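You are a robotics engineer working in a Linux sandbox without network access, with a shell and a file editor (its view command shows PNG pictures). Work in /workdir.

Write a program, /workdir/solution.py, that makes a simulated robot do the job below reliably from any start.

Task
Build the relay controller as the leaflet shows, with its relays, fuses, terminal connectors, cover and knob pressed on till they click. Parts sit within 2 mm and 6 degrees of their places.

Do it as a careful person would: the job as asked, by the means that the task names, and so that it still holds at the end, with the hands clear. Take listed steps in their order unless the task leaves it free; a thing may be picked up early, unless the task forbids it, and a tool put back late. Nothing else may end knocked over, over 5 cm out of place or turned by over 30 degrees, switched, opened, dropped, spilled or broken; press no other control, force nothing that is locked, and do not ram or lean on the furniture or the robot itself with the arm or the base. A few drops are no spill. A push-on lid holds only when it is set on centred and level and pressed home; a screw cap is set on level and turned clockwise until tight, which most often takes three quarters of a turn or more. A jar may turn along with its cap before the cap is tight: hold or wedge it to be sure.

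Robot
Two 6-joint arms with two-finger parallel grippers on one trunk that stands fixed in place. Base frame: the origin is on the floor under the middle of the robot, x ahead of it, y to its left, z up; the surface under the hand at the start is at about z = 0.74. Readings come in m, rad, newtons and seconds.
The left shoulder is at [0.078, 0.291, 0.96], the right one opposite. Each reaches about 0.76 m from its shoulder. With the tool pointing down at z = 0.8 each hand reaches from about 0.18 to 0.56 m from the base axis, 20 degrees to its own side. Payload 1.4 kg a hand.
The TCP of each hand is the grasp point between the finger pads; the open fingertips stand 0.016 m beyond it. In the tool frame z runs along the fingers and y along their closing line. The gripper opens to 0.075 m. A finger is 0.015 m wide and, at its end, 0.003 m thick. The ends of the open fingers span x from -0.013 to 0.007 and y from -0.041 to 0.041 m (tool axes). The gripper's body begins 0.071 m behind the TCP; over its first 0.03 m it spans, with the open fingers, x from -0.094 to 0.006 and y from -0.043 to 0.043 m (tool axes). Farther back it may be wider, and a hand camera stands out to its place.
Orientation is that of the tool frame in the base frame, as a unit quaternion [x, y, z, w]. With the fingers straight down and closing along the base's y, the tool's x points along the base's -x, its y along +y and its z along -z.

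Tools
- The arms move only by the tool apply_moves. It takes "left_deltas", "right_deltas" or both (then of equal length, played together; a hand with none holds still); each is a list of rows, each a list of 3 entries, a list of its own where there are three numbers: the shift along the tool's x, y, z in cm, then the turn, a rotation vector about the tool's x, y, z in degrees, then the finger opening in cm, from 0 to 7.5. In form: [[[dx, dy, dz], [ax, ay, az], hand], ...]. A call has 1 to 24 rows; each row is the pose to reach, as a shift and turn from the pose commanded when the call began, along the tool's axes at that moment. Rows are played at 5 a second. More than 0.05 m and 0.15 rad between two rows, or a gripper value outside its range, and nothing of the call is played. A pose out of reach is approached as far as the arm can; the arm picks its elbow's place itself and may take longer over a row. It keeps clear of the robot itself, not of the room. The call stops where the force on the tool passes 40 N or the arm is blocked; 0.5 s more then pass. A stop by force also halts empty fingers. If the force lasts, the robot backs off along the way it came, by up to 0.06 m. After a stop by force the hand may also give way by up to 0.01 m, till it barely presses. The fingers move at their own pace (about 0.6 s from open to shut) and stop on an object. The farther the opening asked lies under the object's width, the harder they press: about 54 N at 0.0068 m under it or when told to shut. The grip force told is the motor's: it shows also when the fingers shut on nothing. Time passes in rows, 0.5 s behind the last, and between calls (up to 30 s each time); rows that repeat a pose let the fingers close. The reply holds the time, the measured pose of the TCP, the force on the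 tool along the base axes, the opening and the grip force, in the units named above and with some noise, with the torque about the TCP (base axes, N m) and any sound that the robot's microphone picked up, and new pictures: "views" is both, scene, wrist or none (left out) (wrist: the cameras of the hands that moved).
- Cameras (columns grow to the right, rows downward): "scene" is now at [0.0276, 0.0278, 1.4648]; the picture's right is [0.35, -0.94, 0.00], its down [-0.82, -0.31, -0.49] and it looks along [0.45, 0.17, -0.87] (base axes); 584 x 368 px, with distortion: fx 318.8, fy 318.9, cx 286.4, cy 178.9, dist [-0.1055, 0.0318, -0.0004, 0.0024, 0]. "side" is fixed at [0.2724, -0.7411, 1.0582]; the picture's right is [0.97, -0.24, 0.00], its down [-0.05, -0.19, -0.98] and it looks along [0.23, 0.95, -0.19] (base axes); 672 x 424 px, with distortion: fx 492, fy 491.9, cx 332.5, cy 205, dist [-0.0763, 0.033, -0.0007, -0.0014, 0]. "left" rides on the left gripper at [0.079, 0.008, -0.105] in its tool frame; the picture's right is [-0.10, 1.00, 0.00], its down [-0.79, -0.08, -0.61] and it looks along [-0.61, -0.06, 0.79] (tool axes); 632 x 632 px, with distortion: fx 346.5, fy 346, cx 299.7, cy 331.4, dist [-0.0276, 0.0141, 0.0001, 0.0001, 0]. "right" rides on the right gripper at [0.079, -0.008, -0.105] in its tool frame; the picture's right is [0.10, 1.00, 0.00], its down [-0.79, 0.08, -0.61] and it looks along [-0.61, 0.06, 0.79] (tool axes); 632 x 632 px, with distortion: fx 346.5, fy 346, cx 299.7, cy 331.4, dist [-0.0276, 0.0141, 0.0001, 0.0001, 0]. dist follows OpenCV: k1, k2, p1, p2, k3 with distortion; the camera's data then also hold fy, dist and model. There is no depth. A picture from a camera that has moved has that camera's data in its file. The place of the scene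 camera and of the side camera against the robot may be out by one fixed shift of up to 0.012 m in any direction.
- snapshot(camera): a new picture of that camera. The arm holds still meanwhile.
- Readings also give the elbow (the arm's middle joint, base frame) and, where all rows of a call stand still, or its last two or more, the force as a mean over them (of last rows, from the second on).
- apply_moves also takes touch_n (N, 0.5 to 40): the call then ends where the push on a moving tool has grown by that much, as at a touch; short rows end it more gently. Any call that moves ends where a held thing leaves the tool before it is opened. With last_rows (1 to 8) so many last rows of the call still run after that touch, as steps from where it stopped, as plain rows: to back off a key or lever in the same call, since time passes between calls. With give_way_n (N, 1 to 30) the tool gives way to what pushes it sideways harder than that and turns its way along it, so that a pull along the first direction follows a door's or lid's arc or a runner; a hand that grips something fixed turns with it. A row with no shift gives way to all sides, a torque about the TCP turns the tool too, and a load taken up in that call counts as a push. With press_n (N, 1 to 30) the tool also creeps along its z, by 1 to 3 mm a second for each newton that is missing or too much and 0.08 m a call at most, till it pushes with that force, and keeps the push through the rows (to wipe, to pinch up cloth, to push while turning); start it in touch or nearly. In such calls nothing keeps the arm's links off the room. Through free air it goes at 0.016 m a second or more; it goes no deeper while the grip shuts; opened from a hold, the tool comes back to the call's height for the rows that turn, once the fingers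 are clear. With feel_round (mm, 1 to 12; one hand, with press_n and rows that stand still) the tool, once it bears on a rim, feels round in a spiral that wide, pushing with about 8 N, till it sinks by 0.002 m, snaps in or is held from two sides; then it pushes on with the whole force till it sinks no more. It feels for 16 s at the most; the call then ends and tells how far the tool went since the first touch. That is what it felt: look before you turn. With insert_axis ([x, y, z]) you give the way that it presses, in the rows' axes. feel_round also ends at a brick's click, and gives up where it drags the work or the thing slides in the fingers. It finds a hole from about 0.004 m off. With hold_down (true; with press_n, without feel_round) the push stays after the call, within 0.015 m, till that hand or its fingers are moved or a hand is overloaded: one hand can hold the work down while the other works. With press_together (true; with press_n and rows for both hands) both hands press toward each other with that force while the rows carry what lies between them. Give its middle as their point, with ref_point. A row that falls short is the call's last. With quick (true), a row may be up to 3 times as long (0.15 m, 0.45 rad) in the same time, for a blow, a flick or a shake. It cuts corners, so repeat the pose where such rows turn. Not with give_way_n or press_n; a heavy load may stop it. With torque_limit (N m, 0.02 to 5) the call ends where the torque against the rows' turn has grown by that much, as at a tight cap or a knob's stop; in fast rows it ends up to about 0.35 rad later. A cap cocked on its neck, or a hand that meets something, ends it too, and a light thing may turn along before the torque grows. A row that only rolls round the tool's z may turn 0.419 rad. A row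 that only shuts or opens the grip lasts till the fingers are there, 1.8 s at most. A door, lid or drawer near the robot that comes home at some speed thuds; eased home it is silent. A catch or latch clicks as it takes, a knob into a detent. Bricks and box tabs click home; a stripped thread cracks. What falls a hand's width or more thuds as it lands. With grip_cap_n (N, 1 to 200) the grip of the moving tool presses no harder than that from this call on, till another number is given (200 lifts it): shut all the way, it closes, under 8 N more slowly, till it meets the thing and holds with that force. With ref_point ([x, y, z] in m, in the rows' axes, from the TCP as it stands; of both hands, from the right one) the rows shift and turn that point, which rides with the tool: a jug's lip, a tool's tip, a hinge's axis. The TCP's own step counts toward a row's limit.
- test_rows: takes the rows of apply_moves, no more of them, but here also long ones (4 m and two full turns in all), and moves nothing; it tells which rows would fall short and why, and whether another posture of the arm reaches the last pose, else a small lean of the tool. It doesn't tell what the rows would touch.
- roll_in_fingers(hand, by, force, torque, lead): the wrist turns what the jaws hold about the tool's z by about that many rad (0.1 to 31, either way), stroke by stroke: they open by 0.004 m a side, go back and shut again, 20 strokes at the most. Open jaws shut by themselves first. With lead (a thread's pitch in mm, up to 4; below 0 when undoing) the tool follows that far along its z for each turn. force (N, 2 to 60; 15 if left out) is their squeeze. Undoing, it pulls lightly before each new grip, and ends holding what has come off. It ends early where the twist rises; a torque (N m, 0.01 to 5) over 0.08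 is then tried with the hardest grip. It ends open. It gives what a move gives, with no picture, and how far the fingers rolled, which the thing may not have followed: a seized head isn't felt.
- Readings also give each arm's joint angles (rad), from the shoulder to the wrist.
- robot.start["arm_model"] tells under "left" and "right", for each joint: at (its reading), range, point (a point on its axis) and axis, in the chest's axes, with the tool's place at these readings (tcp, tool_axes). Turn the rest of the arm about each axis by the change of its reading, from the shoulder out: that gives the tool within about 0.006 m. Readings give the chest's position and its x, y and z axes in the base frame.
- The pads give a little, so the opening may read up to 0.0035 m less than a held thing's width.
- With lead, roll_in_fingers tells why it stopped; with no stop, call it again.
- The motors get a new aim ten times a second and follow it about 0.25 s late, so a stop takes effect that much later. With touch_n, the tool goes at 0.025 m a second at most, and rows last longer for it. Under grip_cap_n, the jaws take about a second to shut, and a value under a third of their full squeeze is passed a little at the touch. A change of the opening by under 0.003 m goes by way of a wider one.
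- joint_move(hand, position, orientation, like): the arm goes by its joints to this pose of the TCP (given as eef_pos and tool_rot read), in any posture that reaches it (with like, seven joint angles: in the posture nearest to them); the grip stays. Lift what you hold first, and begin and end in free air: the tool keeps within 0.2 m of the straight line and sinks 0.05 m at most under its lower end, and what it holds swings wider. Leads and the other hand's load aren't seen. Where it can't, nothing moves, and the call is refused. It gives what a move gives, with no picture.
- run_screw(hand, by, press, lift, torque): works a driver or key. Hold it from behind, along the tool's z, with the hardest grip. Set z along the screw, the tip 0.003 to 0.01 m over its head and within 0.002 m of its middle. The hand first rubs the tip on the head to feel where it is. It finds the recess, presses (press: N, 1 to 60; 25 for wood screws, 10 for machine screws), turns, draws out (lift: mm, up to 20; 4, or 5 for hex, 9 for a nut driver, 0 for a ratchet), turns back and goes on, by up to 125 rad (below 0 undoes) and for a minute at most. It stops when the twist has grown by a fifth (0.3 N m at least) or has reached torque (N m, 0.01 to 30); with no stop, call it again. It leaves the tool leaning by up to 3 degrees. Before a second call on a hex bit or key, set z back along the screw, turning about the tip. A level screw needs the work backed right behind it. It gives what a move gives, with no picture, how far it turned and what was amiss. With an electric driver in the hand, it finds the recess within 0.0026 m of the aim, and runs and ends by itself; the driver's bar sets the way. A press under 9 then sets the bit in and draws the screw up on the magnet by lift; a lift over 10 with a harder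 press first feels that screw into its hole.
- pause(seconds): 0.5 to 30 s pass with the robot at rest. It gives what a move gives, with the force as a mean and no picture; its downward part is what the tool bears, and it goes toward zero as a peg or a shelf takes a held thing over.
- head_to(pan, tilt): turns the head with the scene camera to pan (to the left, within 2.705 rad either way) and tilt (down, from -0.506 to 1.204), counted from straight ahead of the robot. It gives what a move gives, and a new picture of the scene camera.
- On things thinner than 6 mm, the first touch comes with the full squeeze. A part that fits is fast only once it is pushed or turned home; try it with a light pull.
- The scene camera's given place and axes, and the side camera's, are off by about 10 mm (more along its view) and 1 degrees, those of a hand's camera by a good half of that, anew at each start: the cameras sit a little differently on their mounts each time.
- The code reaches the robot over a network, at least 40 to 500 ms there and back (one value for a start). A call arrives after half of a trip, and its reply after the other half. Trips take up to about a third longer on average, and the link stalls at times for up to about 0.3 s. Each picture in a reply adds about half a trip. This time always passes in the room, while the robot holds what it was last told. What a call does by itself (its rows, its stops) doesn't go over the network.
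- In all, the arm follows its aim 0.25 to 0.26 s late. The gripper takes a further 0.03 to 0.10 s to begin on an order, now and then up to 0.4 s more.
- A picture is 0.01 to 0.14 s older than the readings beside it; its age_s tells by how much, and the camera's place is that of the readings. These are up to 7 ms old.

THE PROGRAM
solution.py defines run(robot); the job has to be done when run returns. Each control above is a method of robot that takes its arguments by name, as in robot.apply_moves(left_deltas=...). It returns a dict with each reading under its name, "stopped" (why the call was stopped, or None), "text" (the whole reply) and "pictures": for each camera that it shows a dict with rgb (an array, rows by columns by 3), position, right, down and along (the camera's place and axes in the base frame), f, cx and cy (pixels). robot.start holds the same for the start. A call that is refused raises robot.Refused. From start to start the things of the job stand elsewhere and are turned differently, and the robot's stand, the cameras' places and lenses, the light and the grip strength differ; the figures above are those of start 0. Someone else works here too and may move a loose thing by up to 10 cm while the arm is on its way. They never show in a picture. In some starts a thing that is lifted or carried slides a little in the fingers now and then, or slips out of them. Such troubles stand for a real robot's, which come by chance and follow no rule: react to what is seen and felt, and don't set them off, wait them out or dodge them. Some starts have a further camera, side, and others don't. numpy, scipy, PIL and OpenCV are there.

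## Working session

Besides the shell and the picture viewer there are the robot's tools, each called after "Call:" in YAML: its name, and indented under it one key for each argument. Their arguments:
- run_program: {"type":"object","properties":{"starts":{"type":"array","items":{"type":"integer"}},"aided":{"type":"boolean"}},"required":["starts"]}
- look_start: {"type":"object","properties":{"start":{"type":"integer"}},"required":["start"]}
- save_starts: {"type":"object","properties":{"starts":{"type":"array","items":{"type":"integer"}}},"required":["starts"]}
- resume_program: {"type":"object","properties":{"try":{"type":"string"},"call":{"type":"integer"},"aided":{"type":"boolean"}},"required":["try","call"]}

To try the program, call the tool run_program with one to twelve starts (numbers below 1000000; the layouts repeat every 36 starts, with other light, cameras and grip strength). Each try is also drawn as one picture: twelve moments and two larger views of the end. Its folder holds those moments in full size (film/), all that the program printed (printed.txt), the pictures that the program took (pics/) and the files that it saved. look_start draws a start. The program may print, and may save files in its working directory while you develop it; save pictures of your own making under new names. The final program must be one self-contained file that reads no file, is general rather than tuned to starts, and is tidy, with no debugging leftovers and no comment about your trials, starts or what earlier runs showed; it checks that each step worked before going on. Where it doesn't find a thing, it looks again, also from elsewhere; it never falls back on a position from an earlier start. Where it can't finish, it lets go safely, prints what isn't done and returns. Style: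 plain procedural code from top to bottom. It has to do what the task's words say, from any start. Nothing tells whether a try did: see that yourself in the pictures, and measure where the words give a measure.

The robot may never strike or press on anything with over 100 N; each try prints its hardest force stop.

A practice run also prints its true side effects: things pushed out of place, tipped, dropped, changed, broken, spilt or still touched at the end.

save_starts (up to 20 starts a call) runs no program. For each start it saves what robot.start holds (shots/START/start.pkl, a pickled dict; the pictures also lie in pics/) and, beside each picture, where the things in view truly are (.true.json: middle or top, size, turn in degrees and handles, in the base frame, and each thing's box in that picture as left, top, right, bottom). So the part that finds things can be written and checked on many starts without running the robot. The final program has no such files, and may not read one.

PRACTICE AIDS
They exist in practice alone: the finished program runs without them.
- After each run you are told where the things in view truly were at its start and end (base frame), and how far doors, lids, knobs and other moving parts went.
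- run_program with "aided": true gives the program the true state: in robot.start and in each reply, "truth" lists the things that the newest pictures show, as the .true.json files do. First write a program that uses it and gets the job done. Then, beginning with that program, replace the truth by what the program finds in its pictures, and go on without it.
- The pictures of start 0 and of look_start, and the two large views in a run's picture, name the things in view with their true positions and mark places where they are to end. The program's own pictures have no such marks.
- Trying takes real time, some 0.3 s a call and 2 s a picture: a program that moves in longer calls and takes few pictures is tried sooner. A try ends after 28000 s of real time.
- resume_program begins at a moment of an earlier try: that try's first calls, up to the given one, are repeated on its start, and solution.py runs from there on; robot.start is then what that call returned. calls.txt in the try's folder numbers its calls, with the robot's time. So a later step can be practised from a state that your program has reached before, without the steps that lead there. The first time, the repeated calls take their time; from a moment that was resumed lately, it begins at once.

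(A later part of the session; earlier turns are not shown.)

Call:
resume_program:
  try: "025_start24"
  call: 231

```text
start 24: the program ran to its end; ended at 423 s after 38 calls; force stops 0; side effects: none; picture: runs/026_start24/film.png
truly, at the start (base frame, m): grey controller housing middle [0.318, 0.168, 0.751], turned 3.0 degrees; green controller board middle [0.322, 0.513, 0.768], turned -93.0 degrees; blue plug-in relay middle [0.36, 0.064, 0.756], turned -28.0 degrees; blue plug-in relay middle [0.418, 0.075, 0.756], turned -72.0 degrees; blue plug-in relay middle [0.251, -0.013, 0.756], turned 126.0 degrees; blue plug-in relay middle [0.609, -0.032, 0.756], turned 130.0 degrees; yellow blade fuse middle [0.541, -0.26, 0.744], turned 22.0 degrees; red blade fuse middle [0.48, 0.041, 0.744], turned -96.0 degrees; green terminal connector middle [0.5, 0.103, 0.752], turned -106.0 degrees; green terminal connector middle [0.22, -0.269, 0.752], turned -159.0 degrees; green terminal connector middle [0.409, -0.294, 0.752], turned 49.0 degrees; orange terminal connector middle [0.532, -0.098, 0.752], turned 151.0 degrees; grey terminal connector middle [0.335, -0.323, 0.752], turned -79.0 degrees; grey controller cover middle [0.546, 0.308, 0.758], turned 99.0 degrees; black knob middle [0.371, 0.004, 0.748], turned -88.0 degrees; white parts tray middle [0.38, -0.15, 0.746], turned -90.0 degrees
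truly, at the end (base frame, m): grey controller housing middle [0.408, 0.24, 0.751], turned 88.0 degrees; green controller board middle [0.408, 0.241, 0.777], turned 88.0 degrees; blue plug-in relay middle [0.36, 0.064, 0.756], turned -28.0 degrees; blue plug-in relay middle [0.418, 0.075, 0.756], turned -72.0 degrees; blue plug-in relay middle [0.251, -0.013, 0.756], turned 126.0 degrees; blue plug-in relay middle [0.609, -0.032, 0.756], turned 130.0 degrees; yellow blade fuse middle [0.541, -0.26, 0.744], turned 22.0 degrees; red blade fuse middle [0.409, 0.278, 0.769], turned -92.0 degrees; green terminal connector middle [0.449, 0.239, 0.764], turned 89.0 degrees; green terminal connector middle [0.22, -0.269, 0.752], turned -159.0 degrees; green terminal connector middle [0.409, -0.294, 0.752], turned 49.0 degrees; orange terminal connector middle [0.532, -0.098, 0.752], turned 151.0 degrees; grey terminal connector middle [0.335, -0.323, 0.752], turned -79.0 degrees; grey controller cover middle [0.546, 0.308, 0.758], turned 99.0 degrees; black knob middle [0.371, 0.004, 0.748], turned -88.0 degrees; leaflet middle [0.747, 0.107, 0.873], turned -89.0 degrees
[ 0.8 -0.1  0.7 -0.1  0.4 -0. ] {'clock': 374.9, 'force': [-1.1, -0.7, 1.9], 'torque': [0.02, 0.02, 0.07], 'finger_gap': 0.042, 'grasp_force': 0.1}
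{'clock': 376.6, 'force': [-1.0, -0.4, 0.2], 'mean force': [-0.81, -0.22, 0.82], 'torque': [0.04, -0.01, -0.01], 'finger_gap': 0.0275, 'grasp_force': 53.4}
 in hand 0.52 [ 1.2 -0.1  3.3 -0.1 -3.2 -0. ]
 board 0.73 [-1.   1.   1.  -0.1 -0.4  0.2]
  land [-1.7 -0.3  6.6 -0.1 -0.3 -0.2] [ 0.6 -0.5  5.4] [0.73, 1.1, 3.94] [0.02, -0.01, -0.04] None None
  slide [-1.3 -0.3  6.8 -0.2 -0.2 -0.2] [ 1.8 -0.1  5. ] [-0.76, -0.83, 3.98] [-0.03, 0.0, 0.0] None None
  slide [ 0.6  0.1  5.5 -0.  -0.3  0.2] [3.8 0.2 3.8] [-0.85, -1.45, 2.8] [-0.06, 0.0, 0.03] None None
  8 [ 6.1 -0.1  3.9 -1.3 -1.   0.1] [4.8 0.3 1.2] [-0.69, -0.87, 7.93] [-0.05, 0.06, 0.01] None None
  12 [ 6.2  0.   2.3 -1.5 -0.9  0.2] [ 5.   0.1 -1.1] [0.7, 0.35, 10.58] [-0.1, 0.04, 0.02] None None
  16 [ 6.2  0.1  1.4 -1.4 -0.7  0.2] [ 5.   0.1 -2.8] [-2.29, -0.97, 16.13] [-0.12, 0.01, -0.05] None None
  21 [ 6.1 -0.1  0.1  0.4 -3.2 -0.4] [ 5.9  0.5 -3.7] [-0.26, -0.21, 20.8] [-0.14, 0.01, -0.02] None None
  unloaded [ 3.2  0.2  1.  -0.2 -0.2  0. ] [0.43, 0.11, 1.3]
 board 0.77 [ 0.8 -0.2  0.2 -0.1 -0.  -0.3]
seated 0.43 [ 0.6  0.5  3.5  0.4 -0.   0.2] 422.8
```

```bash
cd /workdir; r=$(ls -d runs/*/ | tail -1); tail -1 ${r}calls.txt; python3 - <<E
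import cv2,glob,numpy as np
a=cv2.imread('runs/025_start24/hover_green.png');f=sorted(glob.glob('${r}pics/*left.png'));b=cv2.imread(f[1]);c=cv2.imread('${r}hover_red f.png')
cv2.imwrite('v.png',np.hstack([cv2.resize(x,(int(x.shape[1]*640/x.shape[0]),640)) for x in(a,b,c) if x is not None]))
E
```

```text
269 423.0 s snapshot
```

View /workdir/v.png

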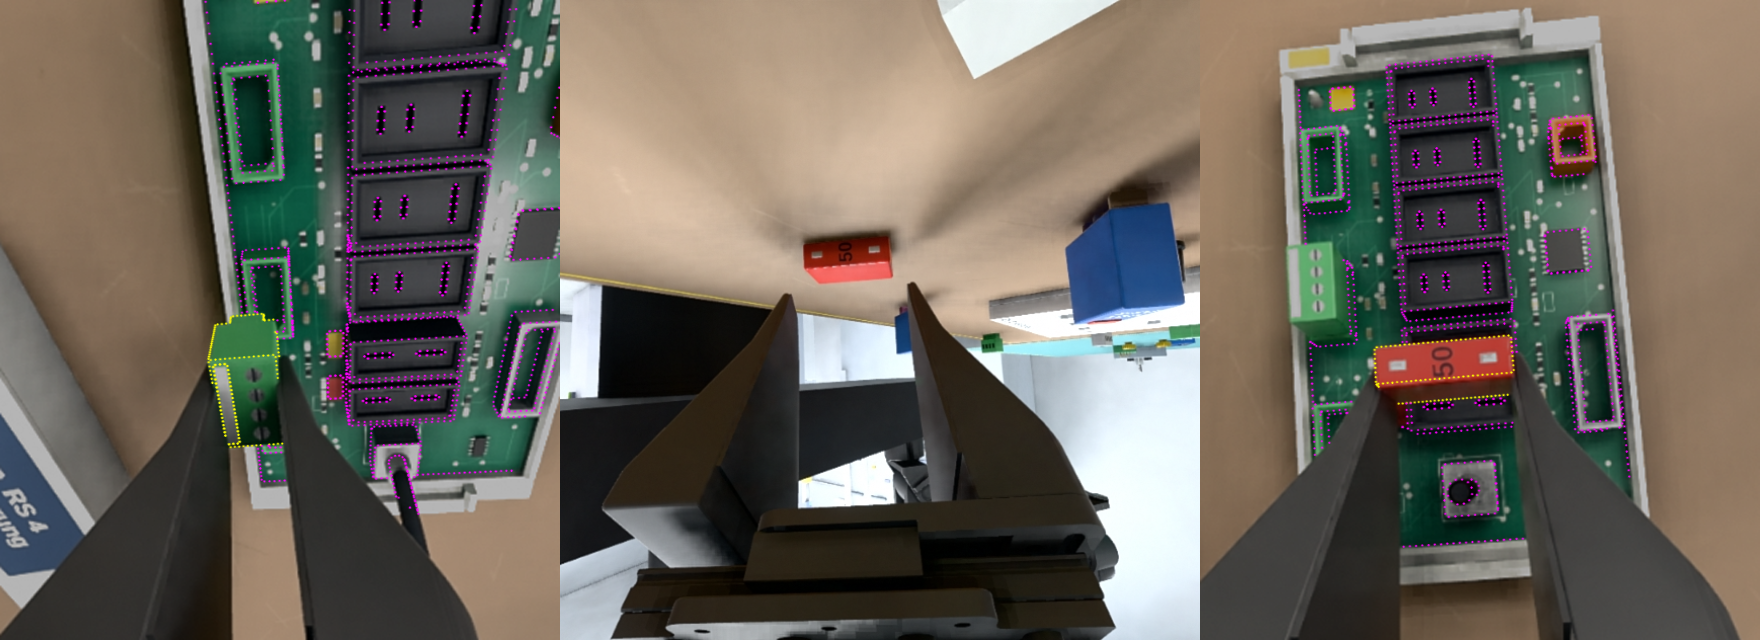

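```bash
cd /workdir; ls; cat build.sh; wc -l src/*.py dev/*.py
```

```text
Gt.pkl
build.sh
dev
ffit.pkl
lay_a.png
lay_b.png
pics
runs
shots
solution.py
src
start0
state_a.pkl
state_b.pkl
state_c.pkl
state_d.pkl
state_e.pkl
state_f.pkl
state_g.pkl
stiff.pkl
tools
v.png
v2.png
v3.png
#!/bin/bash
cd /workdir; cat src/[a-z]_*.py > dev/main.py
   136 src/a_base.py
   136 src/b_shapes.py
   271 src/c_vision.py
   140 src/d_motion.py
    63 src/e_calib.py
    81 src/f_parts.py
   161 dev/dbg.py
    54 dev/kin.py
   827 dev/main.py
    64 dev/mod0.py
    34 dev/mv.py
   199 dev/vis.py
  2166 total
```

```bash
cd /workdir; cat src/a_base.py src/b_shapes.py
```

```text
"""Builds the relay controller: board, relays, fuses, connectors, cover and knob.

Lengths are in mm, angles in degrees, and a pose is a 4 x 4 matrix in the base frame.
"""
import cv2
import numpy as np
from numpy.linalg import inv, norm
from scipy.linalg import eigh
from scipy.optimize import least_squares
from scipy.spatial import ConvexHull
from scipy.spatial.transform import Rotation

X, Y, Z = 0, 1, 2
UP = np.array([0.0, 0.0, 1.0])
TABLE_Z = 740.0

link = {}     # the robot and its latest reply
arms = {}     # for each hand: its calibration, its finger opening and what it holds
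things = []   # what is known to be on the table


# ---------------------------------------------------------------- geometry

def identities(shape):
    return np.tile(np.eye(4), tuple(shape) + (1, 1))


def shift(x, y, z):
    T = identities(np.broadcast(x, y, z).shape)
    T[..., 0, 3], T[..., 1, 3], T[..., 2, 3] = x, y, z
    return T


def turn(axis, degrees):
    a = np.radians(degrees)
    i, j = (axis + 1) % 3, (axis + 2) % 3
    T = identities(np.shape(a))
    T[..., i, i] = T[..., j, j] = np.cos(a)
    T[..., j, i], T[..., i, j] = np.sin(a), -np.sin(a)
    return T


def frame(R, position):
    T = np.eye(4)
    T[:3, :3], T[:3, 3] = R, position
    return T


def twist(v):
    """The pose for a shift and a rotation vector."""
    return frame(Rotation.from_rotvec(v[3:], degrees=True).as_matrix(), v[:3])


def untwist(T):
    return np.r_[T[:3, 3], Rotation.from_matrix(T[:3, :3]).as_rotvec(degrees=True)]


def carry(T, points):
    """Points moved by a pose, or by each of several poses."""
    return np.asarray(points, float) @ np.swapaxes(T[..., :3, :3], -1, -2) + T[..., None, :3, 3]


def unit(v):
    return v / (norm(v, axis=-1, keepdims=True) + 1e-12)


def lattice(*axes):
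    return np.stack(np.meshgrid(*axes, indexing="ij"), -1).reshape(-1, len(axes))


def spread(half, step):
    n = int(np.ceil(half / step))
    return np.arange(-n, n + 1) * float(step)


def heading(v):
    return np.degrees(np.arctan2(v[..., 1], v[..., 0]))


def slant(a, b):
    """The angle between two directions."""
    return np.degrees(np.arccos(np.clip((unit(a) * unit(b)).sum(-1), -1, 1)))


# ---------------------------------------------------------------- the arms' joints

SIDE = {"left": 1, "right": -1}
DOWN = np.diag([-1.0, 1.0, -1.0, 1.0])
UPPER_ARM, FOREARM, FOREARM_BEND = 264.0, np.hypot(245, 60), np.degrees(np.arctan2(60, 245))
LOWEST = np.array([-148.0, -88, FOREARM_BEND + 10, -88, 2, -118])
HIGHEST = np.array([173.0, 118, 175, 88, 178, 118])
STIFFNESS = np.array([80.0, 80, 80, 10, 10, 10])   # N m per rad


def shoulder(hand):
    return np.array([60.0, 300.0 * SIDE[hand], 960.0])


def forward(hand, q):
    """The tool's pose for joint angles."""
    s, q = SIDE[hand], np.moveaxis(q, -1, 0)
    return (shift(*shoulder(hand)) @ turn(Z, -s * q[0]) @ shift(20, 0, 0) @ turn(Y, q[1])
            @ shift(0, 0, UPPER_ARM) @ turn(Y, q[2]) @ shift(-60, 0, 245) @ turn(Y, q[3] - 180)
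            @ shift(0, 0, -74) @ turn(X, s * (q[4] - 90)) @ turn(Z, s * q[5])
            @ shift(-44, 0, -166.5) @ DOWN)


def inverse(hand, T):
    """The joint angles for a tool's pose; beyond reach the elbow comes out straight."""
    s = SIDE[hand]
    wrist = (T @ np.array([-44, 0, -166.5, 1]))[..., :3] - shoulder(hand)
    swing = heading(wrist)
    local = turn(Z, -swing) @ T
    pitch = np.arctan2(local[..., 0, 2], -local[..., 2, 2])
    lean = np.degrees(np.arcsin(np.clip(local[..., 1, 2], -1, 1)))
    out = np.hypot(wrist[..., 0], wrist[..., 1]) - 20 - 74 * np.sin(pitch)
    rise = wrist[..., 2] + 74 * np.cos(pitch)
    bend = np.arccos(np.clip((out ** 2 + rise ** 2 - UPPER_ARM ** 2 - FOREARM ** 2)
                             / (2 * UPPER_ARM * FOREARM), -1, 1))
    upper = np.degrees(np.arctan2(out, rise)
                       - np.arctan2(FOREARM * np.sin(bend), UPPER_ARM + FOREARM * np.cos(bend)))
    elbow, pitch = np.degrees(bend) + FOREARM_BEND, np.degrees(pitch)
    roll = heading((turn(X, -lean) @ turn(Y, pitch) @ local @ DOWN)[..., :2, 0])
    return np.stack([-s * swing, upper, elbow, 180 - pitch - upper - elbow, 90 + s * lean, s * roll], -1)


def pointing(yaw, pitch=0.0, lean=0.0):
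    """The tool turned down, its camera facing along yaw and its fingers pitched that way."""
    return turn(Z, yaw) @ turn(Y, -np.asarray(pitch)) @ turn(X, lean) @ DOWN


def leeway(hand, T):
    """How many degrees the joints have to spare at a pose."""
    q = inverse(hand, T) - arms[hand]["offset"]
    return np.minimum(q - LOWEST, HIGHEST - q).min(-1)


# ---------------------------------------------------------------- shapes
# A shape is a union of convex solids, each given by its corners and its colour.

TABLE = np.array([150.0, 125.0, 102.0])
PCB, SOCKET, SLOT = (44, 96, 79), (40, 44, 47), (8, 10, 14)
SHELL, WHITE, NAVY, STEEL = (201, 200, 195), (208, 210, 212), (52, 74, 103), (150, 152, 152)
BLUE, GREEN, ORANGE, GREY = (50, 98, 178), (76, 153, 98), (215, 123, 50), (158, 162, 168)
YELLOW, RED, BLACK, FINGER = (222, 196, 36), (204, 52, 38), (34, 35, 37), (60, 60, 60)


def block(xs, ys, zs, colour, edged=True):
    return lattice(xs, ys, zs).astype(float), colour, edged


def slab(x, y, half_x, half_y, zs, colour, edged=True):
    return block((x - half_x, x + half_x), (y - half_y, y + half_y), zs, colour, edged)


def patch(x, y, half_x, half_y, z, colour):
    return slab(x, y, half_x, half_y, (z, z + 0.05), colour)


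def drum(x, radii, zs, colour, sides=20):
    angles = np.arange(sides) * 2 * np.pi / sides
    return np.array([(x + r * np.cos(a), r * np.sin(a), z) for r, z in zip(radii, zs) for a in angles]), colour, True


def well(x, y, half_x, half_y, wall, height, colour):
    return [solid for s in (-1, 1) for solid in (
        slab(x + s * (half_x - wall / 2), y, wall / 2, half_y, (0, height), colour),
        slab(x, y + s * (half_y - wall / 2), half_x - wall, wall / 2, (0, height), colour))]


def wall(axis, inner, bevel, outer, span, zs):
    """A wall of the housing that faces along an axis, with a lead-in at its inner top edge."""
    low, knee, top = zs
    section = [(inner, low), (inner, knee), (bevel, top), (outer, top), (outer, low)]
    return np.array([(a, b, z) if axis == X else (b, a, z) for a, z in section for b in span], float), SHELL, True


def shape_of(solids, pitch=1.0):
    """Faces for casting rays, and points along the edges for fitting."""
    faces, points, directions = [], [], []
    for corners, _, edged in solids:
        planes = ConvexHull(corners).equations
        on = np.abs(corners @ planes[:, :3].T + planes[:, 3]) < 1e-6
        distinct = np.unique(on, axis=1, return_index=True)[1]
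        on = on[:, distinct].astype(int)
        faces.append(planes[distinct])
        for a, b in zip(*np.nonzero(np.triu(on @ on.T >= 2, 1) * edged)):
            edge = corners[b] - corners[a]
            count = int(norm(edge) / pitch + 0.4)
            points += [corners[a] + edge * (k + 0.5) / count for k in range(count)]
            directions += [unit(edge)] * count
    corners = np.vstack([solid[0] for solid in solids])
    return dict(solids=solids, faces=faces, points=np.array(points), directions=np.array(directions),
                corners=corners, low=corners.min(0), high=corners.max(0))


def board_solids():
    solids = [slab(0, 0, 80, 50, (-1.6, 0), PCB), patch(-74, -35, 4.1, 4.1, 0, YELLOW),
              slab(-12, 37.2, 7, 7, (0, 0.6), SOCKET), slab(63, 0, 7.9, 7.9, (0, 10.7), STEEL),
              drum(63, (2.9, 2.9), (10.7, 53.5), BLACK, 12)]
    for x in (-66, -45, -24, -3):
        solids += well(x, 0, 9.8, 17.2, 1.3, 10.7, SOCKET) + [slab(x, 0, 8.5, 15.9, (0, 6.9), SOCKET, False)]
        solids += [patch(x, y, half, 0.8, 6.9, SLOT) for y, half in ((-10, 2.9), (-3, 2.9), (10, 4.9))]
    for x, colour in ((20, YELLOW), (37, RED)):
        solids += well(x, 0, 7.3, 17.2, 1.3, 12.6, SOCKET) + [slab(x, 0, 6, 15.9, (0, 8.9), SOCKET, False)]
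        solids += [patch(x, y, 0.8, 4.45, 8.9, SLOT) for y in (-8, 8)] + [patch(x, -20.9, 4.7, 2.6, 0, colour)]
    for x, y, half, colour in ((-46, -41, 12.75, GREEN), (0, -41, 12.75, GREEN), (46, -41, 12.75, GREEN),
                               (-46, 41, 7.75, ORANGE), (30, 41, 17.8, GREY)):
        solids += well(x, y, half, 6.65, 2.4, 7.7, colour)
    return solids


def housing_solids():
    solids = [slab(0, 0, 80, 50, (0, 4), (165, 165, 162), False), patch(-85.8, -41, 2.85, 9.7, 16, YELLOW)]
    for s in (-1, 1):
        solids += [wall(X, s * 80.1, s * 82, s * 90, (-54, 54), (0, 14.1, 16)),
                   wall(Y, s * 50.1, s * 52, s * 54, (-80.1, 80.1), (0, 14.1, 16)),
                   wall(X, s * 85.1, s * 87.1, s * 90, (-27.2, 27.2), (16, 20, 22))]
        solids += [wall(Y, t * 27.2, t * 29.2, t * 31.3, (s * 81, s * 90), (16, 20, 22)) for t in (-1, 1)]
        solids += [slab(0, s * y, 80, 1.5, (4, 8.9), SHELL) for y in (15, 44)]
    return solids


def cover_solids():
    return [slab(0, 0, 85, 27, (0, 36.5), WHITE), patch(-26.4, 0, 53.4, 20.55, 36.5, NAVY),
            drum(63, (4.55, 4.55), (36.5, 36.55), BLACK, 12)]


def relay_solids():
    pins = [slab(0, y, half, 0.6, (0, 6), STEEL) for y, half in ((-10, 2.3), (-3, 2.3), (10, 4.4))]
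    return [slab(0, 0, 7, 14.5, (6, 32), BLUE), patch(0, -9.55, 4, 2.55, 32.2, RED)] + pins


def fuse_solids(colour):
    return [slab(0, 0, 4, 14.5, (8, 29), colour)] + [slab(0, y, 0.4, 4.1, (0, 8), STEEL) for y in (-8, 8)]


def connector_solids(poles, colour):
    half = 1.5 + 2.52 * poles
    holes = [block((x - 1.5, x + 1.5), (-7.05, -7), (12.5, 18.5), BLACK) for x in 5.1 * (np.arange(poles) - (poles - 1) / 2)]
    return [slab(0, 0, half, 7, (7, 24), colour), slab(0, 0, half - 1.45, 4, (0, 7), colour),
            patch(0, -4.7, half - 1.1, 1.5, 24.2, WHITE)] + holes


# Sections through a finger: its z, the x of its front and back, its thickness, the relief of its back.
FINGER_SECTIONS = np.array([(16, 4.57, -2, 3.3, 1), (13.8, 5.97, -4.76, 2.78, 0), (1.1, 5.84, -16.66, 5.07, 0),
                            (-15.7, 5.84, -31.76, 8.34, 1), (-42, 6, -60, 24, 2)])


def finger_solids(gap):
    solids = []
    for s in (-1, 1):
        rings = [[(front, s * (gap / 2 + relief), z), (front, s * (gap / 2 + thick), z), (back, s * (gap / 2 + relief), z)]
                 for z, front, back, thick, relief in FINGER_SECTIONS]
        solids += [(np.array(rings[i] + rings[i + 1]), FINGER, i < 3) for i in range(4)]
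    return solids


SHAPES = {
    "housing": shape_of(housing_solids(), 2.5),
    "board": shape_of(board_solids(), 2.0),
    "cover": shape_of(cover_solids(), 2.0),
    "tray": shape_of([slab(0, 0, 105, 90, (0, 12), WHITE)], 2.5),
    "relay": shape_of(relay_solids()),
    "yellow fuse": shape_of(fuse_solids(YELLOW)),
    "red fuse": shape_of(fuse_solids(RED)),
    "green connector": shape_of(connector_solids(4, GREEN)),
    "orange connector": shape_of(connector_solids(2, ORANGE)),
    "grey connector": shape_of(connector_solids(6, GREY)),
    "knob": shape_of([drum(0, (11.2, 9.8), (0, 16), BLACK)]),
}
```

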